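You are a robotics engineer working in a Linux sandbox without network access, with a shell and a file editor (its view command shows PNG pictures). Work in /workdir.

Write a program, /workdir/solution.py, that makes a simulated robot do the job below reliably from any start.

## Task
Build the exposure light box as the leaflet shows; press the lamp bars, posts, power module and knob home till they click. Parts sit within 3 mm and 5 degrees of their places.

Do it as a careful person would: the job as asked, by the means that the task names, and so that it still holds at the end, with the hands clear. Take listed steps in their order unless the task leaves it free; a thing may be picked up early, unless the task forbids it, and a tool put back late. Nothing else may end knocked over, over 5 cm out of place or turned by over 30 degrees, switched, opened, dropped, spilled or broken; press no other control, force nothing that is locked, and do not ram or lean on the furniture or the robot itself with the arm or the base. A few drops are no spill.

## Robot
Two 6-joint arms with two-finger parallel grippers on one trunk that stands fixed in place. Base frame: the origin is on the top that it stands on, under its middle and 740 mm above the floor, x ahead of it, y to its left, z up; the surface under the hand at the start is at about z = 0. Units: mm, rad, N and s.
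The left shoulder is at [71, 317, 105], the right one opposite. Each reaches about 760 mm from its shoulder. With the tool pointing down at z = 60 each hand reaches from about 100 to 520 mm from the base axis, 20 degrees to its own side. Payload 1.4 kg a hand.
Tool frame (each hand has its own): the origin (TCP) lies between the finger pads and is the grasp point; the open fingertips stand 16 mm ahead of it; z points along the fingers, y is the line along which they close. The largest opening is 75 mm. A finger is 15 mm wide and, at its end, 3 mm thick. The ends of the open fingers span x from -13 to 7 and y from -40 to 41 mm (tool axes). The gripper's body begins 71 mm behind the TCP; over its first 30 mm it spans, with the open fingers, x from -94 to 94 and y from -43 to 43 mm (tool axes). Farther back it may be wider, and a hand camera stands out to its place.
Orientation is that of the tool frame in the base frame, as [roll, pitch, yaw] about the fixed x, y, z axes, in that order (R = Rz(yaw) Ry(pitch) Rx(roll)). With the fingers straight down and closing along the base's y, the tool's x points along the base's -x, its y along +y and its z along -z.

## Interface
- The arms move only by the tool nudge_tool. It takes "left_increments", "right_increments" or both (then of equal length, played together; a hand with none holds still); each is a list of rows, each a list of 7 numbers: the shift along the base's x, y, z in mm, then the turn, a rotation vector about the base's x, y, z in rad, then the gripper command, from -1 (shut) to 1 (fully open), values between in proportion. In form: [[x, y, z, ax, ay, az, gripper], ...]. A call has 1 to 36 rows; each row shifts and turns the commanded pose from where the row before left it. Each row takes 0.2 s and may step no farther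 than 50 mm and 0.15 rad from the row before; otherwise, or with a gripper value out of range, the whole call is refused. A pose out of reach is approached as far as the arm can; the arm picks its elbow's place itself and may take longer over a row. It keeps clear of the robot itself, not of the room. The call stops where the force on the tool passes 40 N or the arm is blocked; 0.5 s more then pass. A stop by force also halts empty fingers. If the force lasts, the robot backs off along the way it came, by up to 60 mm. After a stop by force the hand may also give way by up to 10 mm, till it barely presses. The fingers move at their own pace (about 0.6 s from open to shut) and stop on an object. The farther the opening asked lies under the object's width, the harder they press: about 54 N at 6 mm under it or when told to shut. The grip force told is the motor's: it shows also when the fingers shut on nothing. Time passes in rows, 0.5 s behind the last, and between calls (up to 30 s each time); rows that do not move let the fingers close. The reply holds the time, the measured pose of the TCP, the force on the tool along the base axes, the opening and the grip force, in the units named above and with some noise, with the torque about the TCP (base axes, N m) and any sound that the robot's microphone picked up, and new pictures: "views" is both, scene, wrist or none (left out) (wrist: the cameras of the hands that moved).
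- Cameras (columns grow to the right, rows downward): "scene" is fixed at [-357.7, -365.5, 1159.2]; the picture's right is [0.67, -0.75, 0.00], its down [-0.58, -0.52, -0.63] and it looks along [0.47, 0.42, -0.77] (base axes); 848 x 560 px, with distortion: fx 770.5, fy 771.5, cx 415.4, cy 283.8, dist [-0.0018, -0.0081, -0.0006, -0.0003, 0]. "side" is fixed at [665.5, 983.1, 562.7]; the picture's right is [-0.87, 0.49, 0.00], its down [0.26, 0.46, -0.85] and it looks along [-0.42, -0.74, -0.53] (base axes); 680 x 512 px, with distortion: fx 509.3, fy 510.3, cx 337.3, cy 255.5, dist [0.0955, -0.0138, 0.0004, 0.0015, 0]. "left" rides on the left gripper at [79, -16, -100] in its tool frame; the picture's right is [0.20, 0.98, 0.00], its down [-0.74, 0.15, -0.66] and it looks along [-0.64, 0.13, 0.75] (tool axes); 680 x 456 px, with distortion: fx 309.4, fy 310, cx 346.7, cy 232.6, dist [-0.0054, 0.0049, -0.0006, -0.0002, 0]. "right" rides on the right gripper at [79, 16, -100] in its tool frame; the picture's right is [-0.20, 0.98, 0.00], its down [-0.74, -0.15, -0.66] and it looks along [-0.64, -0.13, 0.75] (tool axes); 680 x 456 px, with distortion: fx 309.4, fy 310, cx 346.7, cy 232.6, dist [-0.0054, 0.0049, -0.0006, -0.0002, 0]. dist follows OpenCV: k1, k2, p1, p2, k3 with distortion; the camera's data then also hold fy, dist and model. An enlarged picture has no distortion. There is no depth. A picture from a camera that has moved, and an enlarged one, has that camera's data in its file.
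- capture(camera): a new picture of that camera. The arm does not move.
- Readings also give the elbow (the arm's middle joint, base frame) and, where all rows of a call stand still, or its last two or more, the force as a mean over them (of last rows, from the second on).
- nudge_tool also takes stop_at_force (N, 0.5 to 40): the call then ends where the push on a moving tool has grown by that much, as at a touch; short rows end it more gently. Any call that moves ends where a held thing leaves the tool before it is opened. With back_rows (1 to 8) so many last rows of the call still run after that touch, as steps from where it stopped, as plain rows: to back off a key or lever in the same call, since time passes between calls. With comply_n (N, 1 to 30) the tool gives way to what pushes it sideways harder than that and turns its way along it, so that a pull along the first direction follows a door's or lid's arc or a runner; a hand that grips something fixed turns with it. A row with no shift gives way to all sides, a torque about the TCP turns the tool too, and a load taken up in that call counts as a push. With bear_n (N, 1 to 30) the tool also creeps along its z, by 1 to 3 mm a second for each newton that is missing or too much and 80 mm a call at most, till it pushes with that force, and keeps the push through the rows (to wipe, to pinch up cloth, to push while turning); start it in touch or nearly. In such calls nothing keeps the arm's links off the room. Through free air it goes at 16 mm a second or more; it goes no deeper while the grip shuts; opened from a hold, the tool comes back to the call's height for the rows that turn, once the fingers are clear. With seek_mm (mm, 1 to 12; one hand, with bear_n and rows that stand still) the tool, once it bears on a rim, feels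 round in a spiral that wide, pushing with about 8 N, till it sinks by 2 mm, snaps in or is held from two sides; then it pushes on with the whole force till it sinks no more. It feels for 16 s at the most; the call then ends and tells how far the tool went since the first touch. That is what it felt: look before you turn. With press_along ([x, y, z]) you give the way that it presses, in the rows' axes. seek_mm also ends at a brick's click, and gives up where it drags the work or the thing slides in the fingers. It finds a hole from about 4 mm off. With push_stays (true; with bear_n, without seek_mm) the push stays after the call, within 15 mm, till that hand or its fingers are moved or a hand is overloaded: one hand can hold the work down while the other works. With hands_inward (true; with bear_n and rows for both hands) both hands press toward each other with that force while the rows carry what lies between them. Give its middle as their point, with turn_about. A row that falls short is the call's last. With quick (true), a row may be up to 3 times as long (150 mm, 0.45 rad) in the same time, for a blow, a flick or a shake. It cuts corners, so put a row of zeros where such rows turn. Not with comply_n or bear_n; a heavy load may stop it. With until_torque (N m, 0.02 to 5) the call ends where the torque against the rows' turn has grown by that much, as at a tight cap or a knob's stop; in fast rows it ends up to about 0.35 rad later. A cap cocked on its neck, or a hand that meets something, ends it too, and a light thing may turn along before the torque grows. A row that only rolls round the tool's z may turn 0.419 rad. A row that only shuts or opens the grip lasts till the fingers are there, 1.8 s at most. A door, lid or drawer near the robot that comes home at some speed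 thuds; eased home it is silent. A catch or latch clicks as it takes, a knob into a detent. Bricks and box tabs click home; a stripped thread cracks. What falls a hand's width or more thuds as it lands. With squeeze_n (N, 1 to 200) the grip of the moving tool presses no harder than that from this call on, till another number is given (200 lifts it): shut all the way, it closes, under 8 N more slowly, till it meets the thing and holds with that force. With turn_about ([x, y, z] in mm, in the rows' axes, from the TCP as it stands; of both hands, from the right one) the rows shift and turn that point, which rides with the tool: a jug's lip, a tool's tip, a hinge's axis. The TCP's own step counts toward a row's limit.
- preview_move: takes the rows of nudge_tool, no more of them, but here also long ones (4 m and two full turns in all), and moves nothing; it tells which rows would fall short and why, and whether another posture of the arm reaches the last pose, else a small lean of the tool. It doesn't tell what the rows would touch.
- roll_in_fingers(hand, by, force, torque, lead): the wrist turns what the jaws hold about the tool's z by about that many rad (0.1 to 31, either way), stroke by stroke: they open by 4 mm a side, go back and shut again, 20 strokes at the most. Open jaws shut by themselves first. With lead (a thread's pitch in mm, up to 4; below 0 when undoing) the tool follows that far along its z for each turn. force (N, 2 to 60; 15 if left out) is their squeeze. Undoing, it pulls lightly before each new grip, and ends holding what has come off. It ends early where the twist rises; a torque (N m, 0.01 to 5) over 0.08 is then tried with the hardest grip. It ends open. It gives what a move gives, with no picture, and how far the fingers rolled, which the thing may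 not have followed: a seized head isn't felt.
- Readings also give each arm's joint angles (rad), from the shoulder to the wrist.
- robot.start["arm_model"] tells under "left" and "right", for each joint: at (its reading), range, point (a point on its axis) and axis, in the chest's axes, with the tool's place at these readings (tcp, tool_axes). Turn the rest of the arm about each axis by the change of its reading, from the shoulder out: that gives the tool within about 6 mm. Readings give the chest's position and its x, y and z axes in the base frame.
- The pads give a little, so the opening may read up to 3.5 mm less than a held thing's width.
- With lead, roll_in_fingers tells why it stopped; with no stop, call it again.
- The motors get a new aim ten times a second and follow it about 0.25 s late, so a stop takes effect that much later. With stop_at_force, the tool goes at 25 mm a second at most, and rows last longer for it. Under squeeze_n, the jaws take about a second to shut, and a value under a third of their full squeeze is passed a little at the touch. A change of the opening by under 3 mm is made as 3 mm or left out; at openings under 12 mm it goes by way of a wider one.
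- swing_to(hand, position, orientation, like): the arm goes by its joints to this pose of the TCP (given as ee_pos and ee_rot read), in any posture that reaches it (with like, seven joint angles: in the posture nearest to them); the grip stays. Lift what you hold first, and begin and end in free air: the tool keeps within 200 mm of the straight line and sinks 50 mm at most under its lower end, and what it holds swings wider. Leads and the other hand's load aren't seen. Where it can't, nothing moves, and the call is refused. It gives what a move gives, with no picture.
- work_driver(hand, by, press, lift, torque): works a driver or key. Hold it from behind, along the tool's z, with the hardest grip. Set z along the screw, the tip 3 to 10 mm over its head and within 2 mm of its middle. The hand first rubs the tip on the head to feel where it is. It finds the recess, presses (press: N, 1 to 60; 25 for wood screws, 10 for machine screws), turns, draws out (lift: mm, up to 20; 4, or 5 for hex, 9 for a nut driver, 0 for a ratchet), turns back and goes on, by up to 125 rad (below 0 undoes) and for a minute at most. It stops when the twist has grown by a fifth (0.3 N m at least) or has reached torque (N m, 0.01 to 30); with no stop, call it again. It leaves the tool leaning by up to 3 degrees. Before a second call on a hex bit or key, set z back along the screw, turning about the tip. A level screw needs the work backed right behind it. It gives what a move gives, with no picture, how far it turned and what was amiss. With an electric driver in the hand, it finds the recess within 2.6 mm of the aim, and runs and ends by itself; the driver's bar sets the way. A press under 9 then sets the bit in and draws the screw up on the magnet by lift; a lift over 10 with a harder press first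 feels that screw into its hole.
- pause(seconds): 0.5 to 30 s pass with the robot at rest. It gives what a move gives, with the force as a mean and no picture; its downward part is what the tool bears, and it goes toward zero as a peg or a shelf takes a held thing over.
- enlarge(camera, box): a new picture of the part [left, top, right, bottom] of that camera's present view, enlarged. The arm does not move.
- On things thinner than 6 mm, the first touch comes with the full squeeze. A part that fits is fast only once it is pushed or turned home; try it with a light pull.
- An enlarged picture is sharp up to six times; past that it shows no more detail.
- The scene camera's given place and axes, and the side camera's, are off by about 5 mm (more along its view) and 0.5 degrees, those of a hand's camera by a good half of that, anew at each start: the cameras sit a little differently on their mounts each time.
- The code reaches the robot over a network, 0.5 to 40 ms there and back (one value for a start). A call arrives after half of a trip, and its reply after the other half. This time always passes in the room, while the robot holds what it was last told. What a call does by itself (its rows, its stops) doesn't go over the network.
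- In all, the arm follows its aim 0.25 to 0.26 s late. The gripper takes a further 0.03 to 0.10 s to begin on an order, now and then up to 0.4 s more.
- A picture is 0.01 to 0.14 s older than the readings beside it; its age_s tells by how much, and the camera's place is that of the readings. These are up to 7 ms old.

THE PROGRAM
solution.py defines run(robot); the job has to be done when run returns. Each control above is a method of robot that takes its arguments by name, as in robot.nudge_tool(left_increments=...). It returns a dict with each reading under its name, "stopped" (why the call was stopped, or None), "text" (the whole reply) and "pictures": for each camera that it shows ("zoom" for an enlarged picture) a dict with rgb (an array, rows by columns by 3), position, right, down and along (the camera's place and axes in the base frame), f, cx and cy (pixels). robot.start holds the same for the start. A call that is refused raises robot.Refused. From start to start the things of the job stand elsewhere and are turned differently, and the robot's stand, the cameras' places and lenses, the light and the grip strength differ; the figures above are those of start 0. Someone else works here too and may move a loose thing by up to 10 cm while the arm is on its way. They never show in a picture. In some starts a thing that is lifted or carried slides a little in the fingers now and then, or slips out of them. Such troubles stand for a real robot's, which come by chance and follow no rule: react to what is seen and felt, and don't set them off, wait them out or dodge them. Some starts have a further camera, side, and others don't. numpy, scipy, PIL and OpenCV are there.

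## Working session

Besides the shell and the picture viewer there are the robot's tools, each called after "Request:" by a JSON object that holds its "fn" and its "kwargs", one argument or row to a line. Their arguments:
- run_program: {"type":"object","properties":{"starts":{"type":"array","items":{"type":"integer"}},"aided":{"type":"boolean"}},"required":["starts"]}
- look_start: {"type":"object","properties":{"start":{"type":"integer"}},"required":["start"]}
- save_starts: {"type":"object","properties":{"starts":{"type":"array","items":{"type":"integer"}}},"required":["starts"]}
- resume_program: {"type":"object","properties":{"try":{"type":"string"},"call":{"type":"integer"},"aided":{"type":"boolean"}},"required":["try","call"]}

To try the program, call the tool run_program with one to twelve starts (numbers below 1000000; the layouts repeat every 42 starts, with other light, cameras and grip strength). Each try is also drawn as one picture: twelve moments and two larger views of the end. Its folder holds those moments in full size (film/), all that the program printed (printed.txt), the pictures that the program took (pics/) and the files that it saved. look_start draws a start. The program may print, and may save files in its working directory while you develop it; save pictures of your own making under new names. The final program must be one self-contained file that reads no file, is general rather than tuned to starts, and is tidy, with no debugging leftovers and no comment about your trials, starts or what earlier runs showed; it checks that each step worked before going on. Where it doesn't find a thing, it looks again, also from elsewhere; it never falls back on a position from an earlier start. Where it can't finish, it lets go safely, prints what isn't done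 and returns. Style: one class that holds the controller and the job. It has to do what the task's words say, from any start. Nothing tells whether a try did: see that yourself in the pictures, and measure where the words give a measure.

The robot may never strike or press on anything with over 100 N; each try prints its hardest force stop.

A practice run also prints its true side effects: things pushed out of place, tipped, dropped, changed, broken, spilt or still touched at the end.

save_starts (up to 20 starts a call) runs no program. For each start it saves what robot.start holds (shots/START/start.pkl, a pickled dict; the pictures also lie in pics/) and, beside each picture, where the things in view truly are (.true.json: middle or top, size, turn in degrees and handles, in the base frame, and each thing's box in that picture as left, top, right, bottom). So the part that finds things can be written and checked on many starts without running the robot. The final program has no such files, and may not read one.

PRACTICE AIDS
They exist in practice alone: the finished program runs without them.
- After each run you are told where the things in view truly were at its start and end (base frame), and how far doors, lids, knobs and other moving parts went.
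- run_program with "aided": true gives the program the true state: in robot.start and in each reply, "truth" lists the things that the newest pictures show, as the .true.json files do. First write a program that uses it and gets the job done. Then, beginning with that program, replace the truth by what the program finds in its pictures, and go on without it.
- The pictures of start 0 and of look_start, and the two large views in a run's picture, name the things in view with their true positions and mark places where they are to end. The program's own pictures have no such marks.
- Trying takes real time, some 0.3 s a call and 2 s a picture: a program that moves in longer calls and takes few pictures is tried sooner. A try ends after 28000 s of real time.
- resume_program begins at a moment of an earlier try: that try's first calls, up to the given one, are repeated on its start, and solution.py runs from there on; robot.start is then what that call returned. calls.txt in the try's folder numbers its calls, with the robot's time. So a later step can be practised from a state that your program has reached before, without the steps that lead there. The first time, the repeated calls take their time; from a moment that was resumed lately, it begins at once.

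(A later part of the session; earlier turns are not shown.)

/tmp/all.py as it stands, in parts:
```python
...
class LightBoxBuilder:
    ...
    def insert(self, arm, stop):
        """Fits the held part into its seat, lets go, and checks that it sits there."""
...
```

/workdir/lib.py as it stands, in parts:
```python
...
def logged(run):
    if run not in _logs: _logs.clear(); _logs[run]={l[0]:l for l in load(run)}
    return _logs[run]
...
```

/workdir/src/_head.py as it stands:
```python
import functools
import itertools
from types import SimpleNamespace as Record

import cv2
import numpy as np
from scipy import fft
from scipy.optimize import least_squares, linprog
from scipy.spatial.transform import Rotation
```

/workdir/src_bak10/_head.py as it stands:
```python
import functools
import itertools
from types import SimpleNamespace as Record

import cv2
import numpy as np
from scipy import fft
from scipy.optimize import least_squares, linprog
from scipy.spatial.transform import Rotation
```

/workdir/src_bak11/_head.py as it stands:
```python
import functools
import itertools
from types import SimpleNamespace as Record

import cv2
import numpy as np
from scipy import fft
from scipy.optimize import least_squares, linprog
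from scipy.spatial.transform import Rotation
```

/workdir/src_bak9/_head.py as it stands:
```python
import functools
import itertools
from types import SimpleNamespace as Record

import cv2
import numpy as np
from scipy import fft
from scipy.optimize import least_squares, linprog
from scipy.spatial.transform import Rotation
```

```bash
cd /workdir && cat src/q_handle.py
```

```text
    # ------------------------------------------------------------ taking and putting

    def eased(self, arm, T):
        """The tool pose T, leant just so far that it is well within reach."""
        axis = unit(np.cross(T[:3, 3] - carry(arm.stand, ARM_FOOT[arm.name]), EZ))
        angles = np.array(sorted(np.linspace(-0.6, 0.6, 121), key=abs))
        options = np.array([turned(T, np.r_[0, 0, 0, axis * angle], carry(T, PAD)) for angle in angles])
        return options[np.argmax(np.minimum(self.solve(arm, options)[1], 0.015))]

    def rise(self, arm, height, pace=15):
        self.straight(arm, shifted(self.tool(arm), EZ * height), pace)

    def come_over(self, arm, T, height, out=EZ):
        """Brings the tool from anywhere to a height above a pose, or out from it in another direction."""
        self.travel(arm, self.solve(arm, self.eased(arm, shifted(T, out * height)))[0])

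    def inspect(self, arm, part, T):
        """Looks at a part closely from near the tool pose T, and corrects its pose. Tells whether that is sure."""
        sort, near = part.kind, self.solve(arm, self.eased(arm, shifted(T, EZ * 70)))[0]
        points = carry(part.pose, skin(sort.hull, 30, 6))

        def worth(q, seen, sight):
            far = np.linalg.norm(sight.mean(1), axis=1)
            return seen.mean(1) ** 3 / np.maximum(far, 200) * np.exp(-np.linalg.norm(q - near, axis=1))

        self.post(arm, self.vantage(arm, points[::len(points) // 40 + 1], worth, 30, near, part)[0])
        shots, bodies = self.pictures([arm.name], points, 15), self.bodies(part)
        guesses = [part.pose] if part.studied or len(sort.rests) < 4 or not sort.stands else alikes(sort, part.pose)
        fits = [examine(sort.form, guess, shots, bodies, CLOSELY) for guess in guesses]
        fit = max(fits, key=credit)
        trace('inspect', sort.name, [round(f.evidence) for f in fits], fit.share, fit.colour, fit.views, 'moved', told(motion(part.pose, fit.pose)), 'true', off(self, sort, fit.pose))
        sure = convincing(fit) and fit is fits[0] and (part.studied or fit.pose[2, 2] > 0.8)
        if sure:
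            part.pose, part.seen_by = fit.pose, arm
        return sure

    def relocate(self, arm, part, T):
        """Looks at a part from near the tool pose T, and looks for it if it doesn't lie as expected."""
        if not self.inspect(arm, part, T):
            self.find(part)

    def widest(self, arm, part, q, least):
        """The opening, of some mm over the least, that keeps the fingers clear of all but the part."""
        room = lambda opening: min(self.clearance(arm, q[None], opening, self.bodies(part), alone=True)[0], 3)
        return max(np.minimum(least + np.arange(8, -1, -2), FULL_OPEN), key=room)

    def straddle(self, arm, part, T, out):
        """Brings the open fingers round a part to the tool pose T from one direction, corrected by a last look."""
        height, pad, trim = self.depth(part, T, out), carry(T, PAD), np.zeros(3)
        self.come_over(arm, T, height + 27, out)
        self.settle(arm, shifted(T, out * (height + 12)), out=out)
        fit = self.sight(arm, part)
        if not convincing(fit):
            raise RuntimeError(f'the {part.kind.name} is not where it was')
        seen = self.eye(arm.name) @ fit.seen[arm.name] if arm.name in fit.seen else fit.pose
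        moved = carry(seen @ inv(part.pose), pad) - pad
        T = shifted(T, moved - 0.5 * out * (moved @ out))
        for _ in range(4):
            self.settle(arm, shifted(T, trim + out * (height + 5)), (0.5,), out)
            self.straight(arm, shifted(T, trim), 6, force=0)
            miss = carry(self.tool(arm), PAD) - carry(T, PAD)
            trace('at grasp', miss)
            if miss @ out < 5:
                return
            trim += np.cross(np.cross(out, self.random.normal(size=3) * 0.7 - 0.4 * miss.clip(-3, 3)), out)
            self.straight(arm, shifted(T, out * (height + 10)), rest=0, force=0)
        raise RuntimeError(f'the fingers do not get round the {part.kind.name}')

    def grip(self, arm, part, T, how, twist=np.zeros(3), out=EZ):
        """Shuts the fingers on a part at the tool pose T; how holds the grasp and its width.

        Fingers that can get only their very tips on it, or meet a heavy part askew, bear down so as not to ride over it.
        """
        opening = self.widest(arm, part, self.solve(arm, T)[0], opening_for(how.width, twist))
        self.fingers(arm, opening, 1)
        self.straddle(arm, part, T, out)
        if twist.any() and part.kind.heavy:
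            self.bear(arm, 4)
        elif min(box_distance(carry(how.grasp, PAD), box) for box in part.kind.hull) > 1:
            self.bear(arm, 2)
        self.fingers(arm, 0, 6, squeeze_n=200)
        trace('shut', arm.opening, told(motion(T, self.tool(arm))))
        if arm.lead.any():
            self.bear(arm, 0)
        if not max(how.width - 4, 1.5) < arm.opening < how.width + 2 + 20 * np.linalg.norm(twist):
            self.fingers(arm, opening, 4)
            self.straight(arm, shifted(T, out * (self.depth(part, T, out) + 15)), 8)
            raise RuntimeError(f'the fingers missed the {part.kind.name}')
        arm.part, arm.width, arm.grasp, arm.mishaps = part, how.width, how.grasp, 0
        self.in_work, part.studied = part, False
        arm.hold = arm.lie = inv(how.grasp)

    def take(self, move):
        """Grips a part and lifts it."""
        arm, part, twist = move.arm, move.take.part, move.take.twist
        part.seen_by = None
        self.grip(arm, part, tools_at(move.take.pose, move.grasp[None], twist)[0], move, twist)
        if part.kind.heavy and (twist.any() or np.abs(carry(move.grasp, PAD)[:2]).min() > 1):
            arm.hold = inv(self.tool(arm)) @ move.take.pose
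            return self.haul(arm)
        self.rise(arm, move.take.rise, 8)
        self.rise(arm, 25)
        self.sight_hold(arm)

    def hand_over(self, giver, meeting):
        """Passes the held part to the other hand in the air."""
        taker, part = self.other(giver), giver.part
        self.travel(giver, meeting.joints, rest=2)
        self.watch(taker, part)
        self.sight_hold(giver)
        T = part.pose @ meeting.grasp
        self.grip(taker, part, T, meeting, out=-T[:3, 2])
        self.let_go(giver, -self.tool(giver)[:3, 2], 25)
        self.sight_hold(taker)

    def slide(self, arm, part, force, spin, badness):
        """Slides a part along with the hand that bears on it, to the pose of least badness. Gives that pose."""
        tool, bodies = self.tool(arm), self.bodies(part)[2:]
        hold, outline = inv(tool) @ part.pose, skin(part.kind.hull, 12)
        path = lambda d: np.array([turned(tool, d * share, carry(tool, PAD)) for share in np.linspace(0, 1, 10)])

        def cost(d):
            (q, room), poses = self.solve(arm, path(d)), path(d) @ hold
            P = np.array([carry(T, outline) for T in poses])
            clear = self.clearance(arm, q, arm.opening, bodies), body_distance(P, 0, bodies, 5.0)
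            if (room[1:].min() < 0.015 or np.diff(ground(P).max(1)).max() > 0
                    or any(c.min() < min(c[0], 5) - 0.5 for c in clear)):
                return np.inf
            return badness(poses[-1]) + abs(d[5]) + np.linalg.norm(d) / 500

        best = np.inf, np.zeros(6)
        for scale in np.geomspace(1.3, 0.2, 400):
            d = best[1] + scale * self.random.normal(size=6) * (50, 50, 0, 0, 0, spin)
            best = min(best, (cost(d), d), key=lambda option: option[0])
        trace('slide', told(best[1]), best[0])
        self.follow(arm, paced(arm.name, self.solve(arm, path(best[1]))[0], 5), force=force)
        return at_rest(part.kind, self.tool(arm) @ hold)

    def haul(self, arm):
        """Slides a part that is too heavy for the grip on it to where it can be taken better, and lets go."""
        sort, bodies = arm.part.kind, self.bodies(arm.part)[2:]
        grasps = (sort.turns[:, None] @ sort.grasps).reshape(-1, 4, 4)

        def badness(T):
            q, room = self.solve(arm, T @ grasps)
            room = np.minimum(room, self.solve(arm, shifted(T, EZ * 25) @ grasps)[1]) - 0.05
            costs = np.tile(sort.costs, len(sort.turns)) + 0.15 / (room.clip(0) + 0.1) - 20 * room.clip(None, 0)
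            few = np.argsort(costs)[:12]
            clear = self.clearance(arm, q[few], opening_for(arm.width), bodies, alone=True)
            return (costs[few] + 3 / clear.clip(0.5)).min()

        self.release(arm, self.slide(arm, arm.part, 0.5, 0.25, badness))

    def touch(self, part, spot):
        """Sets shut fingertips lightly on a spot of a part, with the arm that can best push there. Gives the arm."""
        leans = self.random.normal(size=(3000, 3)) * (0.2, 0.2, 0) * self.random.choice((1, 1, 2.5), (3000, 1))
        spins = about(2, self.random.uniform(-np.pi, np.pi, len(leans))) @ rot(EY * np.pi)
        tools = np.array([pose(spot - R @ TIP, R) for R in Rotation.from_rotvec(leans).as_matrix() @ spins])

        def best(arm):
            q, room = self.solve(arm, tools)
            cost = 0.15 / (room.clip(-0.09) + 0.1) + 4 * (leans ** 2).sum(1) + 100 * np.abs(press_lead(q)).max(1)
            few = np.argsort(cost)[:150]
            cost = cost[few] + 3 / self.clearance(arm, q[few], 0, self.bodies(part)[2:], alone=True).clip(0.01)
            return cost.min(), arm, tools[few[cost.argmin()]]

        cost, arm, T = min(map(best, self.arms.values()), key=lambda option: option[0])
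        if cost > 15:
            raise RuntimeError(f'no fingertip gets at the {part.kind.name}')
        self.fingers(arm, 0, 4)
        self.come_over(arm, T, 25)
        self.settle(arm, shifted(T, EZ * 8))
        self.straight(arm, shifted(T, -EZ * 3), 3, force=0)
        trace('touch', arm.name, cost, told(motion(T, self.tool(arm))), np.degrees(np.arccos(-T[2, 2])))
        return arm

    def rake(self, part):
        """Drags a part that can't be gripped where it lies out into the open, with the fingertips on its top."""
        sort, bodies, middle = part.kind, self.bodies(part)[2:], carry(part.pose, part.kind.middle)
        feet = carry(self.stand, list(ARM_FOOT.values()))

        def badness(T):
            P = carry(T, skin(sort.hull, 12)) * (1, 1, 0)
            far = np.abs(np.linalg.norm(feet - P.mean(0), axis=1) - 380).min()
            free = body_distance((P + np.outer(ground(P) + 12, EZ))[None], 0, bodies, 40.0)[0]
            return max(far, 120) / 30 - free / 10 + max(box_distance(P, np.multiply(TABLE, (1, 1, 0, 1, 1, 9))).max(), -40)

        arm = self.touch(part, middle + EZ * 200 * (1 - free_share(middle + EZ * 200, [middle], [(part.pose, sort.hull)])))
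        self.bear(arm, 3)
        self.in_work, part.studied, part.seen_by = part, False, None
        part.pose = self.slide(arm, part, 3, 0, badness)
        self.bear(arm, 0)
        self.rise(arm, 50, 8)

    def depth(self, part, T, out):
        """How far the fingertips of a tool at T have to go out of the way to be clear of a part."""
        P = carry(part.pose, part.kind.skin) - carry(T, PAD)
        return (P[np.linalg.norm(np.cross(P, out), axis=1) < 36] @ out).max(initial=0) + 7

    def sight(self, arm, part, learn=False):
        """Measures the pose of a part from where the hands are, and may refit the arm there. Gives the fit."""
        self.send(arm, [arm.aim])
        shots = self.pictures(SIDE, carry(part.pose, part.kind.skin), 35)
        fit = examine(part.kind.form, part.pose, shots, self.bodies(part), CLOSELY)
        trace('sight', fit.share, fit.colour, fit.views, 'reg', [s.note for s in shots], 'moved', told(motion(part.pose, fit.pose)), 'sd', told(fit.doubt), 'true', off(self, part.kind, fit.pose))
        for shot in shots:
            if learn and shot.name == arm.name and shot.evidence > 40:
                self.refit(arm, shot.pose, shot.doubt @ shot.doubt.T, shot.spot)
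        return fit

    def watch(self, arm, part):
        """Posts a free hand where its camera sees the part in the other hand, and from a new side."""
        points = carry(part.pose, skin(part.kind.hull[:1], 999))
        points = np.vstack([points + EZ * 3, points - EZ * 20])
        others = unit([points.mean(0) - self.eye(name)[:3, 3] for name in self.cameras if name != arm.name])

        def worth(q, seen, sight):
            far, line = np.linalg.norm(sight.mean(1), axis=1), unit(sight.mean(1))
            apart = np.linalg.norm(np.cross(line[:, None], others), axis=2).min(1)
            return seen.mean(1) ** 3 * np.minimum(apart, 0.5) * np.clip(-line[:, 2], 0, 0.55) / (abs(far - 380) + 600)

        self.post(arm, self.vantage(arm, points, worth, 55, of=part, alone=False)[0])

    def sight_hold(self, arm):
        """Measures where the held part is, and how it lies in the fingers."""
        part, fits = arm.part, []
        self.send(arm, [arm.aim])
        shots = self.pictures(SIDE, carry(part.pose, part.kind.skin), 45)
        mount = inv(self.tool(arm)) @ self.eye(arm.name)
        tool = next((shot.pose @ inv(mount) for shot in shots if shot.name == arm.name), self.tool(arm))
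        grasp = arm.lie @ arm.grasp @ pose(PAD)
        square = np.r_[-EY * grasp[:3, 3], np.cross(grasp[:3, 1], EY) * (not part.kind.heavy)]
        guess = tool @ turned(arm.lie, square, grasp[:3, 3])
        askew = min(0.00025 * np.ptp(part.kind.skin[:, 1:], axis=0).max(), 0.02)
        for slide in (1.5, 4, 9):
            spread = (slide, 0.7, slide, askew, 0.022 * slide, min(2 * askew, 0.015))
            fits.append(examine(part.kind.form, guess, shots, self.bodies(part), spread, tool @ pose(PAD), arm.name))
            if fits[-1].share > 0.85:
                break
        fit = max(fits, key=lambda fit: fit.amount * (fit.share - 0.25))
        trace('hold', arm.opening, [round(f.share, 2) for f in fits], fit.colour, fit.views, 'reg', [s.note for s in shots], 'moved', told(motion(part.pose, fit.pose)), 'sd', told(fit.doubt), 'true', off(self, part.kind, fit.pose))
        if not convincing(fit, held=True):
            raise RuntimeError(f'the {part.kind.name} is not made out in the fingers')
        part.pose, arm.hold = fit.pose, inv(self.tool(arm)) @ fit.pose
        arm.lie = mount @ fit.seen[arm.name] if arm.name in fit.seen else arm.hold

    def let_go(self, arm, out, beyond):
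        """Opens the fingers and draws them off the part in one direction, and so far beyond it."""
        part, arm.part = arm.part, None
        self.fingers(arm, self.widest(arm, part, self.joints(arm), opening_for(arm.width)), 4, squeeze_n=200)
        tool = self.tool(arm)
        self.straight(arm, shifted(tool, out * (self.depth(part, tool, out) + beyond)), 8)

    def release(self, arm, T):
        """Lets go of the part, which stays at pose T, and draws the fingers up along their faces."""
        self.bear(arm, 0)
        arm.part.pose, across = T, self.tool(arm)[:3, 1]
        self.let_go(arm, unit(EZ - across * across[2]), 5)
        self.rise(arm, 25)

    def put_down(self, arm, stop):
        """Sets the held part down on the table."""
        part, T = arm.part, stop.pose @ inv(arm.hold)
        self.come_over(arm, T, 25)
        self.settle(arm, shifted(T, EZ * 8), (1,))
        self.straight(arm, shifted(T, -EZ * 2), 4, force=0)
        self.release(arm, at_rest(part.kind, part.pose))

    def lay_aside(self, arm):
        """Sets the held part down on a free spot, leant as little as the grip on it allows."""
        part, grasp = arm.part, inv(arm.hold)
        spots = sorted(self.relays(part.kind, part, 150), key=lambda T: -T[2, 2])
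        for lean, T in itertools.product((0, 0.3, 0.6, 1), spots):
            T = tilted(part.kind, T, unit(np.cross(EZ, (T @ grasp)[:3, 2])), lean)
            stop = Record(place=1, pose=T, seat=T, part=None, twist=np.zeros(3))
            if self.hand_room(arm, stop, part, grasp[None], np.array([arm.width]))[0] > 0.5:
                trace('lay aside', lean, T[:3, 3], T[2, :3])
                return self.put_down(arm, stop)
        raise RuntimeError(f'there is no place to set the {part.kind.name} down')
```

```bash
cd /workdir && cat src/r_fit.py src/s_job.py; cat e9.py e12.py rec.py final.py mk.sh tq.sh tend.py
```

```text
    # ------------------------------------------------------------ fitting

    def hover(self, arm, stop):
        """Holds the part just over its seat, and measures it there till it is where it was taken to be."""
        part = arm.part
        for _ in range(3):
            self.settle(arm, shifted(stop.pose, EZ * HOVER) @ inv(arm.hold), (0.7, 0.4))
            before = part.pose
            self.sight_hold(arm)
            if np.abs(carry(before, part.kind.sole) - carry(part.pose, part.kind.sole)).max() < 1.5:
                break

    def enter(self, arm, stop, loose):
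        """Sets the held part lightly on the mouth of its seat, again and again till it sinks in.

        A loose grip lets a part that has to come aslant lie flat there.
        """
        part, sort, trim, seen = arm.part, arm.part.kind, np.zeros(3), 0
        sunk = lambda: (carry(stop.pose, sort.sole) - carry(part.pose, sort.sole))[:, 2].min()
        self.come_over(arm, stop.pose @ inv(arm.hold), 25)
        self.watch(self.other(arm), part)
        self.sight_hold(arm)
        for attempt in range(10):
            if attempt >= seen:
                self.hover(arm, stop)
                seen = attempt + 4 * (sort.clicks and not loose)
            aim = shifted(stop.pose, np.r_[self.random.normal(size=2) * 0.1 * attempt, 0])
            T = shifted(aim, trim) @ inv(arm.hold)
            self.settle(arm, shifted(T, EZ * HOVER), (0.3,))
            self.straight(arm, shifted(T, -EZ * (sort.bite + 3)), 3, force=0)
            trim += 0.3 * np.clip(aim[:3, 3] - part.pose[:3, 3], -2, 2) * (1, 1, 0)
            trace('land', attempt, told(motion(stop.pose, part.pose)), sunk(), arm.force)
            if loose:
                self.fingers(arm, 0, squeeze_n=4)
                self.follow(arm, [true_joints(arm.goal, arm.error)] * 4, force=2.5)
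                trace('  loose', told(motion(stop.pose, part.pose)), sunk())
            elif not sort.clicks:
                self.sight_hold(arm)
                trace('  seen', told(motion(stop.pose, part.pose)), sunk())
            if sunk() > sort.bite:
                return
            if loose:
                self.bear(arm, 0)
                self.fingers(arm, 0, squeeze_n=200)
            self.straight(arm, shifted(T, EZ * (HOVER + 6 * (not sort.clicks))), 10, rest=0, force=0)
        raise RuntimeError(f'the {sort.name} does not go into its seat')

    def lower(self, arm, seat, force):
        """Takes a part that has entered its seat down to the bottom; once it is well in, with a light grip."""
        part = arm.part
        begin, way = pose(part.pose[:3, 3], seat[:3, :3]) @ inv(arm.hold), part.pose[2, 3] - seat[2, 3] + 1
        for top, bottom in ((0, 18), (18, way)) if way > 20 else ((0, way),):
            if top:
                self.fingers(arm, 0, squeeze_n=5)
            depths = np.linspace(top, bottom, int(abs(bottom - top) / 8) + 2)
            q = self.solve(arm, np.array([self.eased(arm, shifted(begin, -EZ * d)) for d in depths]))[0]
            self.follow(arm, paced(arm.name, [q[0] if top else self.joints(arm), *q], 5), force=force)
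            trace('lowered', told(motion(seat, part.pose)), arm.force, arm.opening)
        if part.pose[2, 3] - seat[2, 3] > 20:
            self.bear(arm, 0)
            raise RuntimeError(f'the {part.kind.name} sticks on its way down')

    def press(self, arm):
        """Pushes down ever harder, as far as the arm can, till a click is heard. Tells whether it was."""
        q = self.joints(arm)
        for force in np.unique(np.minimum(np.arange(8, 37, 4), 0.31 / np.abs(press_lead(q)).max())):
            if 'snap' in self.heard:
                break
            try:
                self.follow(arm, [q] * 3, rest=2, force=force)
            except RuntimeError as trouble:
                print(f'Pressing no harder: {trouble}')
                break
            trace('  press', force, told(motion(self.tool(arm, q), self.tool(arm))), arm.force, self.heard)
        self.follow(arm, [q] * 5, force=1)
        return 'snap' in self.heard

    def centre(self, arm, seat):
        """Sets a part that has play in its seat down anew till it lies in the middle."""
        trim = np.zeros(3)
        for _ in range(5):
            miss = (arm.part.pose - seat)[:3, 3] * (1, 1, 0)
            trace('centre', miss)
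            if np.linalg.norm(miss) < 0.8:
                break
            trim -= 0.6 * miss.clip(-2, 2)
            T = shifted(seat, trim) @ inv(arm.hold)
            self.straight(arm, shifted(T, EZ * 4), 3, rest=0, force=0)
            self.straight(arm, shifted(T, -EZ * 1.5), 3, force=0)

    def tamp(self, part):
        """Presses a part that lies in its seat home with shut fingertips. Tells whether it clicked."""
        arm = self.touch(part, carry(part.pose, EZ * part.kind.skin[:, 2].max()))
        clicked = self.press(arm)
        self.bear(arm, 0)
        self.rise(arm, 30, 8)
        return clicked

    def insert(self, arm, stop):
        """Fits the held part into its seat, lets go, and checks that it sits there."""
        part, sort, self.heard = arm.part, arm.part.kind, ''
        loose = sort.clicks and stop.pose[2, 2] < np.cos(0.05)
        self.enter(arm, stop, loose)
        if sort.floats:
            self.lower(arm, stop.seat, 0)
            self.centre(arm, stop.seat)
        elif not loose:
            self.lower(arm, stop.seat, 1)
            if sort.clicks:
                self.press(arm)
        self.release(arm, stop.seat)
        fit, clicked = self.sight(arm, part, learn=True), 'snap' in self.heard
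        trace('SEATED', sort.name, clicked, told(motion(stop.seat, fit.pose)))
        if convincing(fit) and lies_in(sort, fit.pose, stop.seat):
            part.pose = fit.pose
        elif not (sort.clicks and clicked):
            self.rise(arm, 20)
            self.relocate(arm, part, self.tool(arm))
        home = lies_in(sort, part.pose, stop.seat)
        if sort.clicks:
            home = clicked or home and self.tamp(part)
        if not home:
            raise RuntimeError(f'the {sort.name} did not go home')
        part.pose = part.seat = stop.seat

    # ------------------------------------------------------------ the job

    def advance(self, sort, seat):
        """Does the next thing that brings a part to the seat."""
        holder = next((arm for arm in self.arms.values() if arm.part), None)
        lost = next((part for part in self.parts if part.pose is None and part.kind is sort), None)
        if lost and not holder:
            return self.find(lost)
        move = self.plan(sort, seat, holder)
        if holder and (move is None or holder.mishaps > (2 if sort.stands else 4)):
            return self.lay_aside(holder)
        if move is None:
            loose = [part for part in self.parts if part.kind is sort and part.seat is None]
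            part = min(loose, key=lambda part: (part is not self.in_work, part.studied))
            (self.rake if part.studied else self.find)(part)
            raise RuntimeError(f'no arm could take a {sort.name} as it lay')
        if not (move.take or move.put):
            return self.hand_over(holder, move.meeting)
        T = (move.take or move.put).pose @ move.grasp
        try:
            if holder:
                (self.put_down if move.put.place else self.insert)(holder, move.put)
            elif move.take.part.seen_by is move.arm:
                self.take(move)
            else:
                self.relocate(move.arm, move.take.part, T)
        except RuntimeError:
            move.arm.setbacks.append(T)
            raise

    def recover(self):
        """Brings the hands into free air after a mishap, and notes what they have lost."""
        self.headroom = 0
        for arm in self.arms.values():
            self.send(arm, [arm.aim] * 3, squeeze_n=200)
            arm.mishaps += 1
            if arm.part and arm.opening < max(arm.width - 8, 0.4 * arm.width):
                part, arm.part = arm.part, None
                part.last, part.pose = part.pose, None
            for _ in range(2):
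                if self.room_for(arm, self.joints(arm)[None], True)[0] < 20 and self.tool(arm)[2, 3] < 190:
                    self.rise(arm, 35)

    def filled(self, sort, seat):
        return any(p.kind is sort and p.seat is not None and np.allclose(p.seat[:, 3], seat[:, 3]) for p in self.parts)

    def fill(self, sort, seat):
        for _ in range(20):
            if self.filled(sort, seat):
                return
            checkpoint(self)
            self.advance(sort, seat)
        raise RuntimeError(f'a {sort.name} gets no nearer to its place')

    def persist(self, tries, step, *details):
        """Does a step, over again after each mishap. Tells whether it got done."""
        for mishaps in range(tries):
            try:
                if mishaps:
                    self.recover()
                step(*details)
                return True
            except Exception as trouble:
                print(f'Mishap: {trouble}')
                trace('MISHAP', repr(trouble) if isinstance(trouble, RuntimeError) else __import__('traceback').format_exc())
        return False

    def withdraw(self):
        """Sets down what the hands still hold, and takes them clear of the work."""
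        self.recover()
        for arm in self.arms.values():
            if arm.part:
                self.lay_aside(arm)
        for arm in sorted(self.arms.values(), key=lambda arm: -self.tool(arm)[2, 3]):
            self.travel(arm, parked(arm.name))

    def build(self):
        """Does the whole job in the leaflet's order, and tells what is left undone."""
        steps = [(sort, seat) for sort in self.kinds for seat in sort.seats]
        ready = self.persist(2, self.find_plate) and self.persist(3, self.survey)
        while ready and steps and self.persist(12, self.fill, *steps[0]):
            steps.pop(0)
            for arm in self.arms.values():
                arm.setbacks.clear()
        if not self.persist(3, self.withdraw):
            print('The hands could not be taken clear.')
        print('Not fitted: ' + ', '.join(sort.name for sort, _ in steps) if steps else 'The light box is built.')


def run(robot):
    if robot.start['t']>5:
        r,n=open('/workdir/resume.txt').read().split(); b=restore(robot,r,int(n)); b.absorb(robot.start)
        LightBoxBuilder.find_plate=LightBoxBuilder.survey=lambda b:None
    else:
        b=LightBoxBuilder(robot); s=LightBoxBuilder.survey; LightBoxBuilder.survey=lambda b:(s(b),tie_truth(b))
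    b.build()


DROPS={'lamp bar':1,'power module':.4,'timer knob':.4,'corner post':.5,'long wall':1,'short wall':1,'glass top':1,'pressure lid':1}
def run(robot):
    """practice only: lets parts fall on purpose, to exercise the recovery"""
    B=LightBoxBuilder; b=B(robot); rng=np.random.default_rng(int(abs(robot.start['left_ee_pos'][0]*10+robot.start['pictures']['scene']['f']*100)))
    left={k:int(v+rng.random()) for k,v in DROPS.items()}; follow=B.follow; st=Record(todo=None)
    def fol(b,arm,path,rest=1,force=None,trust=1.0):
        p=arm.part; who=__import__('sys')._getframe(2).f_code.co_name
        if p and who in('rise','come_over','hand_over') and force is None and left.get(p.kind.name):
            if st.todo is None: st.todo=rng.choice([20,40,42,80,130,180,250])
            P=b.tool(arm,np.vstack([b.joints(arm),path]))[:,:3,3]; run_=np.cumsum(np.linalg.norm(np.diff(P,axis=0),axis=1))
            if who!='rise': st.todo=min(st.todo,run_[-1]*.85)
            if run_[-1]>=st.todo:
                left[p.kind.name]-=1; k=int((run_>=st.todo).argmax())+1; st.todo=None
                follow(b,arm,path[:k],0,0); arm.grip=float(min(1,2*(arm.width+(12 if not p.kind.heavy else 25))/75-1)); follow(b,arm,path[k-1:k+2],2,0); b.fingers(arm,0,5)
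                trace('DROP',p.kind.name,p.pose[:3,3].round(),arm.opening); raise RuntimeError('dropped')
            st.todo-=run_[-1]
        return follow(b,arm,path,rest,force,trust)
    B.follow=fol
    b.persist(2,b.find_plate); b.persist(3,b.survey); tie_truth(b)
    for sort,seat in [(sort, seat) for sort in b.kinds for seat in sort.seats]:
        if not b.persist(7,b.fill,sort,seat):
            trace('GIVE UP',sort.name); print('gave up',sort.name); b.persist(2,b.withdraw)
            gone=next((p for p in b.parts if p.kind is sort and p.seat is None and (p.pose is None or p is b.in_work)),None)
            b.parts=[p for p in b.parts if p is not gone]
        for arm in b.arms.values(): arm.setbacks.clear()
    b.persist(2,b.withdraw)


# ---- development recorder
import pickle as _pickle, time as _time, traceback as _tb
_R=None
np.set_printoptions(precision=2,suppress=True,linewidth=220)
_tf=open('trace.txt','w')
import re as _re
def trace(*a):
    print(_re.sub(r'np.(?:float|int)64\((.*?)\)',r'\1',f'[{_R.n-1} t{_R.t:.0f}] '+' '.join(str(round(float(v),2) if isinstance(v,(float,np.floating)) else v) for v in a)).replace(', ',' ').replace("'",'').replace('-0.0 ','0 ').replace(' 0.0 ',' 0 '),file=_tf,flush=True)
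class _Rec:
    def __init__(s, robot):
        s.r=robot; s.start=robot.start; s.Refused=robot.Refused; s.n=0; s.t=0; s.truth=None; s.seen={}; s.f=open('log.pkl','wb'); s.put('start',{},robot.start,0)
    def put(s,name,kw,r,dt):
        if isinstance(r,dict):
            s.t=r.get('t',s.t); s.truth=r.get('truth') or s.truth; s.last=r; s.seen.update({(t['name'],*t['centre']):t for t in s.truth or []})
            r=dict(r); r['pictures']={k:dict(p,rgb=cv2.imencode('.jpg',np.ascontiguousarray(p['rgb'][...,::-1]),[1,97,cv2.IMWRITE_JPEG_SAMPLING_FACTOR,cv2.IMWRITE_JPEG_SAMPLING_FACTOR_444])[1]) for k,p in (r.get('pictures') or {}).items()}
        _pickle.dump((s.n,name,kw,r,dt),s.f); s.f.flush(); s.n+=1
    def __getattr__(s,name):
        def call(**kw):
            t=_time.time(); r=getattr(s.r,name)(**kw); s.put(name,kw,r,_time.time()-t); return r
        return call
_run=run
def run(robot):
    global _R
    _R=_Rec(robot); _run(_R)

def told(d): return (np.asarray(d)*[1,1,1,57.3,57.3,57.3]).round(1).tolist()
def off(b,sort,T):
    """estimate minus truth (middle xyz, yaw), and true tilt"""
    th=[t for t in (_R.truth or []) if t['name']==sort.name]
    if not th or not hasattr(b,'K'): return ''
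    mid=sort.middle.copy(); mid[2]=th[0]['size'][2]/2; c=carry(T,mid)
    t=min(th,key=lambda t:np.linalg.norm(c-carry(b.K,t['centre']))); n=360/len(sort.turns)
    return (c-carry(b.K,t['centre'])).round(1).tolist(), round(float((np.degrees(heading(T)-heading(b.K))-t['yaw']+n/2)%n-n/2),1), t['tilt']
def tie_truth(b):
    A=[];B=[]
    for t in _R.seen.values():
        c=carry(b.arms['left'].stand,t['centre']); P=[carry(p.pose,p.kind.middle) for p in b.parts if p.kind.name==t['name'] and p.pose is not None]
        p=min(P,key=lambda p:np.linalg.norm(p-c)) if P else c+99
        if np.linalg.norm(p-c)<26: A.append(t['centre'][0]+1j*t['centre'][1]); B.append(p[0]+1j*p[1])
    if len(A)>3:
        A,B=np.array(A),np.array(B); w=np.ones(len(A))
        for _ in range(8):
            a,c=np.average(A,weights=w),np.average(B,weights=w); y=np.angle((w*(B-c)*(A-a).conj()).sum()); o=c-a*np.exp(1j*y); w=1/(1+abs(A*np.exp(1j*y)+o-B)**2)
        b.K=flat(o.real,o.imag,0,y)
def checkpoint(b):
    d={k:v for k,v in vars(b).items() if k not in('robot','plate','kinds')}
    kinds=[p.kind for p in b.parts]
    for p in b.parts: p.kind=Record(name=p.kind.name)
    d['cameras']={k:Record(**{a:v for a,v in vars(c).items() if a not in('image','gx','gy')}) for k,c in b.cameras.items()}
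    import gzip
    _pickle.dump(d,gzip.open(f'state_{_R.n-1}.gz','wb',1)); trace('CP')
    for p,k in zip(b.parts,kinds): p.kind=k
def restore(robot,run,n):
    import gzip
    b=LightBoxBuilder.__new__(LightBoxBuilder); vars(b).update(_pickle.load(gzip.open(f'/workdir/runs/{run}/state_{n}.gz'))); b.robot=robot; _R.n=n+1
    b.plate,b.kinds=plate_shape(),kit_kinds()
    for p in b.parts: p.kind=next(k for k in b.kinds if k.name==p.kind.name)
    if 'sightings' in vars(b):
        for a in b.arms.values():
            own=[s for s in b.sightings if s.arm is a]; a.sightings=own[:-1]; read,a.read=a.read,own[-1].read; a.error=np.zeros(24)
            b.refit(a,own[-1].eye,np.zeros((6,6)),np.zeros(3)); a.read=read
        del b.sightings
    vars(b).setdefault('in_work',None)
    for a in b.arms.values():
        vars(a).setdefault('setbacks',[]); vars(a).setdefault('astray',False); vars(a).setdefault('mishaps',0)
        if a.part and not hasattr(a,'grasp'): a.grasp=inv(a.hold)
        if a.part and not hasattr(a,'lie'): a.lie=a.hold; a.pinch=carry(inv(a.hold),PAD)*(1,0,1)
    for p in b.parts:
        vars(p).setdefault('last',None); vars(p).setdefault('studied',False)
        if p.seat is not None and p.kind.clicks: p.pose[2,3]=p.seat[2,3]=p.kind.seats[0][2,3]
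    return b
# writes the clean solution.py
import glob,re,ast
s=''.join(open(f).read() for f in ['/workdir/src/_head.py']+sorted(glob.glob('/workdir/src/[a-y]*.py')))
s=''.join(l for l in s.splitlines(True) if not re.match(r'\s*(trace|checkpoint)\(',l) and not l.rstrip().endswith('# DEV'))
s+='\n\ndef run(robot):\n    LightBoxBuilder(robot).build()\n'
ast.parse(s); open('/workdir/solution.py','w').write(s); print(len(s.splitlines()),'lines; long:',[i+1 for i,l in enumerate(s.splitlines()) if len(l)>120])
#!/bin/bash
# mk.sh main.py  -> dev build with recorder
cd /workdir; cat src/_head.py src/[a-y]*.py $1 rec.py > solution.py; python3 -m py_compile solution.py
#!/bin/bash
# tq.sh RUN [from [to]] : short trace
./tr.sh "$@" | grep -vE "^\[[0-9]+ t[0-9]+\] (sight|scan|left|right|scene|side|at grasp|lowered)" | sed -E 's/ t[0-9]+\]/]/; s/np.int64//g; s/\.0\b//g' | cut -c1-${W:-175}
# final truth of each run against the seats
from lib import *
import sys
kinds={k.name:k for k in kit_kinds()}
for run in sys.argv[1:]:
    run=run.replace('runs/',''); L=logged(run); cps=sorted(int(f.split('_')[-1][:-3]) for f in glob.glob(f'runs/{run}/state_*.gz'))
    b=restore(None,run,cps[-1]); K=kit_from_seats(b,L); last={}
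    for n in sorted(L):
        for t in L[n][3].get('truth') or []:
            k=kinds[t['name']]; mid=k.middle.copy(); mid[2]=t['size'][2]/2
            for i,s in enumerate(k.seats):
                d=carry(K,t['centre'])-carry(s,mid); m=360/len(k.turns)
                if np.linalg.norm(d)<9: last[k.name,i]=(np.linalg.norm(d),abs((t['yaw']+np.degrees(heading(K)-heading(s))+m/2)%m-m/2)*(m>20),t['tilt'])
    print(run,len(last),'worst',np.max(list(last.values()),0).round(1),[(k,np.round(v,1).tolist()) for k,v in last.items() if v[0]>2.2 or v[1]>2 or v[2]>2])
```

```bash
cd /workdir && cat lib.py | head -120; ls runs | tail -14; cat runs/030_start86/printed.txt | head -40
```

```text
import glob
_src=''.join(open(f).read() for f in ['/workdir/src/_head.py']+sorted(glob.glob('/workdir/src/[a-y]*.py')))
open('/tmp/all.py','w').write(_src); exec(compile(_src,'/tmp/all.py','exec'))
np.set_printoptions(precision=2,suppress=True,linewidth=170)
import pickle, json, os
def load(run):
    d=f'/workdir/runs/{run}' if os.path.isdir(f'/workdir/runs/{run}') else sorted(glob.glob(f'/workdir/runs/{run}*'))[-1]
    out=[]
    with open(d+'/log.pkl','rb') as f:
        while True:
            try: out.append(pickle.load(f))
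            except Exception: break
    return out
def dec(p):
    return dict(p,rgb=np.ascontiguousarray(cv2.imdecode(p['rgb'],1)[...,::-1])) if p['rgb'].ndim<3 else p
def overlay(shot, items, scale=2, crop=None):
    im=np.clip(shot.image[...,::-1],0,255).astype(np.uint8).copy()
    im[shot.hidden>0]=(im[shot.hidden>0]*0.75+np.array([50,0,0])).astype(np.uint8)
    im=cv2.resize(im,None,fx=scale,fy=scale,interpolation=cv2.INTER_CUBIC)
    for k,(form,idx,T) in enumerate(items):
        if len(idx)<2: continue
        uv,n=drawn(shot,form,idx,T); t,_,q,_=match_edges(shot,form,idx,T,1.7)
        for p,tt,qq in zip(uv,t,q):
            c=(0,255,0) if qq>0.15 and np.linalg.norm(p-tt)<1.2 else (0,0,255)
            cv2.circle(im,tuple(int(round(v)) for v in ((p+.5)*scale-.5)*8),8,c,-1,cv2.LINE_AA,3)
    if crop is not None: im=im[int(crop[1]*scale):int(crop[3]*scale),int(crop[0]*scale):int(crop[2]*scale)]
    return im
def readT(r,h): return pose(r[h+'_ee_pos'],Rotation.from_euler('xyz',r[h+'_ee_rot']).as_matrix())
from mont import mont
def bundle(builder, p0, items, iters=4, reach=3, fixed=(), quiet=False):
    """items: list of [shot, T_cam_obj, bodies(in object frame)]"""
    p=dict(p0); names=[k for k in p if k not in fixed]
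    for it in range(iters):
        form=builder(**p); dforms=[builder(**{**p,k:p[k]+1e-4}) for k in names]
        H=np.eye(len(names))*1e-2; g=np.zeros(len(names))
        for item in items:
            shot,T,bodies=item; shot.pose=inv(T); idx=showing(shot,form,np.eye(4),bodies)
            if len(idx)<10: continue
            x,_,s=fit_edges([(shot,form,idx,lambda x:nudged(T,x))],[10]*3+[.02]*3,(reach,reach)); T=item[1]=nudged(T,x)
            t,n,q,room=match_edges(shot,form,idx,T,reach)
            f=lambda F,TT:((project(shot,carry(TT,F.points[idx]))-t)*n).sum(1)
            r=f(form,T); w=q*room/(1+(r/(reach/2))**2)**2
            A=np.stack([(f(F,T)-r)/1e-4 for F in dforms],1); B=np.stack([(f(form,nudged(T,d))-r)/1e-4 for d in np.eye(6)*1e-4],1)
            A=A-B@np.linalg.solve(B.T@(B*w[:,None])+1e-6*np.eye(6),B.T@(A*w[:,None]))
            H+=A.T@(A*w[:,None]); g+=A.T@(w*r)
        d=-np.linalg.solve(H,g); sd=np.sqrt(np.diag(inv(H)))
        for k,dd in zip(names,d): p[k]+=dd
    if not quiet: print({k:f'{p[k]:.2f}+-{s:.2f}' for k,s in zip(names,sd)})
    return p
def true_kit(things):
    P=np.array([t['centre'][:2] for t in things if t['name']=='corner post']); Wl=np.array([t['centre'][:2] for t in things if 'wall' in t['name']])
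    a,b=np.array([394.5,-94]),np.array([-289.5,-160]); d=P.mean(0)-Wl.mean(0)
    yaw=np.arctan2(d[1],d[0])-np.arctan2(*(a-b)[::-1]); o=(P.mean(0)+Wl.mean(0))/2-rot(EZ*yaw)[:2,:2]@((a+b)/2)
    return flat(*o,0,yaw)
def shots(s):
    return pickle.load(open(f'/workdir/shots/{s}/start.pkl','rb')), json.load(open(f'/workdir/shots/{s}/pics/000_scene.true.json'))['things']
import re
def trace(*a): print(re.sub(r'np.(?:float|int)64\((.*?)\)',r'\1',' '.join(str(round(float(v),2) if isinstance(v,(float,np.floating)) else v) for v in a)).replace(', ',' ').replace("'",'').replace('-0.0 ','0 ').replace(' 0.0 ',' 0 '))
def builder(start):
    return LightBoxBuilder(Record(start=start))
def fat(d):
    s=Record(**d); s.image=cv2.imdecode(d['image'],-1).astype(np.float32)/200; s.hidden=cv2.imdecode(d['hidden'],-1)
    s.doubt=HAND_DOUBT if s.name in SIDE else FIXED_DOUBT
    s.gx=cv2.Sobel(s.image,cv2.CV_32F,1,0,scale=0.125); s.gy=cv2.Sobel(s.image,cv2.CV_32F,0,1,scale=0.125); return s
def survey(s,run='011'):
    S=pickle.load(open(f'/workdir/runs/{run}_start{s}/survey.pkl','rb')); return S,[fat(d) for d in S['shots']]
def all_things(s):
    out={}
    for f in glob.glob(f'/workdir/shots/{s}/pics/*.true.json'):
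        for t in json.load(open(f))['things']: out[(t['name'],*t['centre'])]=t
    return list(out.values())
def truth_pose(t,sort,K):
    R=rot(EZ*(np.radians(t['yaw'])+heading(K)))@(rot(EX*np.pi/2) if 45<t['tilt']<135 else np.eye(3))
    mid=sort.middle.copy(); mid[2]=t['size'][2]/2
    T=pose(carry(K,t['centre'])-R@mid,R)
    return laid(sort,T) if 2<t['tilt']<45 else T
def sym_gap(k,A,B):
    d=carry(B,k.middle)-carry(A,k.middle); a=min((motion(A@t,B)[3:] for t in k.turns),key=np.linalg.norm); return np.r_[d,np.degrees(a)].round(1)
def crop_overlay(shot,form,T,bodies=(),size=480,pad=12,dots=True):
    C=inv(shot.pose)@T; uv=project(shot,carry(C,form.points)); c=(uv.min(0)+uv.max(0))/2; h=np.ptp(uv,axis=0).max()/2+pad
    h=min(h,340); k=size/(2*h)
    M=np.array([[k,0,-(c[0]-h)*k],[0,k,-(c[1]-h)*k]])
    src=np.clip((np.clip(shot.image[...,::-1],0,255)/255)**0.75*255,0,255).astype(np.uint8)
    im=cv2.warpAffine(src,M,(size,size),flags=cv2.INTER_CUBIC)
    idx=showing(shot,form,T,bodies)
    if len(idx)>1 and dots:
        p,n=drawn(shot,form,idx,C); sl=max(1.2,0.4*fineness(shot,T[:3,3])); t,q,_=match_edges(shot,form,idx,C,sl+.5)
        for a,tt,qq in zip(p,t,q):
            cv2.circle(im,tuple(int(round(v)) for v in (M@np.r_[a,1])*8),8,(0,255,0) if qq>0.12 and abs(tt)<sl else (0,0,255),-1,cv2.LINE_AA,3)
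    return im
def grid(ims,cols,out='m1.png'):
    ims=list(ims); ims+=[ims[0]*0]*(-len(ims)%cols); cv2.imwrite('/workdir/'+out,np.vstack([np.hstack(ims[i:i+cols]) for i in range(0,len(ims),cols)]))
def surveyed(s,run='011'):
    S,sh=survey(s,run); st,_=shots(s); b=builder(st); b.stand=S['stand']
    for k,a in S['arms'].items(): vars(b.arms[k]).update(a)
    b.fixtures=[(np.eye(4), np.array([box])) for box in (TABLE, MAT, BACK_WALL, PLATE)] + [LEAFLET]
    return b,sh
def ideal(s):
    st,_=shots(s); th=all_things(s); b=builder(st); b.stand=K=inv(true_kit(th)); kinds={k.name:k for k in b.kinds}
    for a in b.arms.values(): a.stand=K; a.read=parked(a.name)
    b.fixtures=[(np.eye(4), np.array([box])) for box in (TABLE, MAT, BACK_WALL, PLATE)] + [LEAFLET]
    for (f,boxes,m),at in zip(kit_racks(b.kinds),((-289.5,-160,9),(394.5,-94,9))): b.fixtures.append((pose(at),boxes))
    for t in th: next(p for p in b.parts if p.kind.name==t['name'] and p.pose is None).pose=truth_pose(t,kinds[t['name']],K)
    return b

_logs={}; _pickle=pickle
def logged(run):
    if run not in _logs: _logs.clear(); _logs[run]={l[0]:l for l in load(run)}
    return _logs[run]
def kit_from_seats(b,L):
    A=[];B=[]
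    for t in {(t['name'],*t['centre']):t for n in sorted(L)[-150:] for t in L[n][3].get('truth') or []}.values():
        k=next(k for k in b.kinds if k.name==t['name']); c=carry(b.K,t['centre'])
        for s in k.seats:
            if k.clicks and np.linalg.norm(carry(s,k.middle)-c)<3.5: A.append(t['centre'][0]+1j*t['centre'][1]); B.append(s[0,3]+1j*s[1,3])
    if len(A)<5: return b.K
    A,B=np.array(A),np.array(B); y=np.angle(((B-B.mean())*(A-A.mean()).conj()).sum()); o=B.mean()-A.mean()*np.exp(1j*y); return flat(o.real,o.imag,0,y)
_rec=open('/workdir/rec.py').read(); exec(_rec[_rec.index('def told'):]); _R=Record(n=0,truth=None)
def replay(run,n):
    """builder as at picture call n (state from the checkpoint before); pictures come from the log"""
027_start62
028_start44
028_start56
028_start63
028_start65
028_start66
028_start70
029_start57
030_start67
030_start68
030_start69
030_start71
030_start86
030_start88
Mishap: dropped
Mishap: dropped
Mishap: no arm could take a corner post as it lay
Mishap: dropped
Mishap: the fingers do not get round the long wall
Mishap: the fingers do not get round the long wall
Mishap: the fingers do not get round the long wall
Mishap: the fingers do not get round the long wall
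Mishap: the fingers do not get round the long wall
Mishap: the fingers do not get round the long wall
gave up long wall
Mishap: dropped
Mishap: dropped
Mishap: the glass top is not made out in the fingers
Mishap: the glass top is not made out in the fingers
Mishap: the glass top is not made out in the fingers
Mishap: the glass top does not go into its seat
Mishap: the glass top does not go into its seat
Mishap: the glass top does not go into its seat
gave up glass top
Mishap: dropped
Mishap: the pressure lid did not go home
Mishap: the fingers do not get round the pressure lid
Mishap: the fingers do not get round the pressure lid
Mishap: the fingers do not get round the pressure lid
Mishap: the fingers do not get round the pressure lid
Mishap: the fingers do not get round the pressure lid
gave up pressure lid
```

```bash
cd /workdir && cat > t62.py <<'E'
from lib import *
import sys
run=sys.argv[1]; L=logged(run); last={}
for n in sorted(L):
    for t in L[n][3].get('truth') or []:
        if t['name'] in sys.argv[2:]:
            c=np.array(t['centre']); k=t['name']
            if k not in last or np.linalg.norm(c-last[k])>1.0: print(n,L[n][1],k,c,t['yaw'],t['tilt'])
            if k not in last or np.linalg.norm(c-last[k])>1.0: last[k]=c
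E
python3 t62.py 030_start86 'power module' 'timer knob' | tail -30; python3 - <<'E'
import sys; sys.path.insert(0,'/workdir')
from lib import *
L=logged('030_start86'); print({t['name'] for n in L for t in L[n][3].get('truth') or []})
E
```

```text
0 start power module [  69. -103.   12.] 38.0 0
0 start timer knob [175.  13.  10.] -153.0 0
404 nudge_tool power module [  68. -102.   12.] 39.0 0
405 nudge_tool power module [  67. -101.   32.] 39.0 0
406 nudge_tool power module [  67. -101.   58.] 39.0 0
411 nudge_tool power module [ 347. -133.   71.] 97.0 0
418 nudge_tool power module [ 347. -132.   51.] 97.0 0
419 nudge_tool power module [ 348. -131.   50.] 97.0 0
425 nudge_tool power module [ 346. -130.   50.] 98.0 0
426 nudge_tool power module [ 347. -131.   39.] 97.0 0
458 nudge_tool timer knob [174.  12.  30.] -153.0 1
459 nudge_tool timer knob [174.  12.  54.] -153.0 0
464 nudge_tool timer knob [ 361. -255.   85.] 128.0 1
471 nudge_tool timer knob [ 363. -257.   61.] 127.0 1
472 nudge_tool timer knob [ 363. -256.   62.] 127.0 1
478 nudge_tool timer knob [ 362. -257.   60.] 127.0 0
479 nudge_tool timer knob [ 363. -255.   62.] 127.0 0
486 nudge_tool timer knob [ 363. -255.   51.] 127.0 0
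487 nudge_tool timer knob [ 362. -255.   45.] 127.0 0
491 nudge_tool timer knob [ 363. -255.   44.] 127.0 0
1329 nudge_tool power module [ 361. -153.   38.] 90.0 0
1329 nudge_tool timer knob [ 360. -278.   44.] 120.0 0
{'long wall', 'power module', 'corner post', 'timer knob', 'lamp bar', 'glass top', 'short wall', 'pressure lid'}
```

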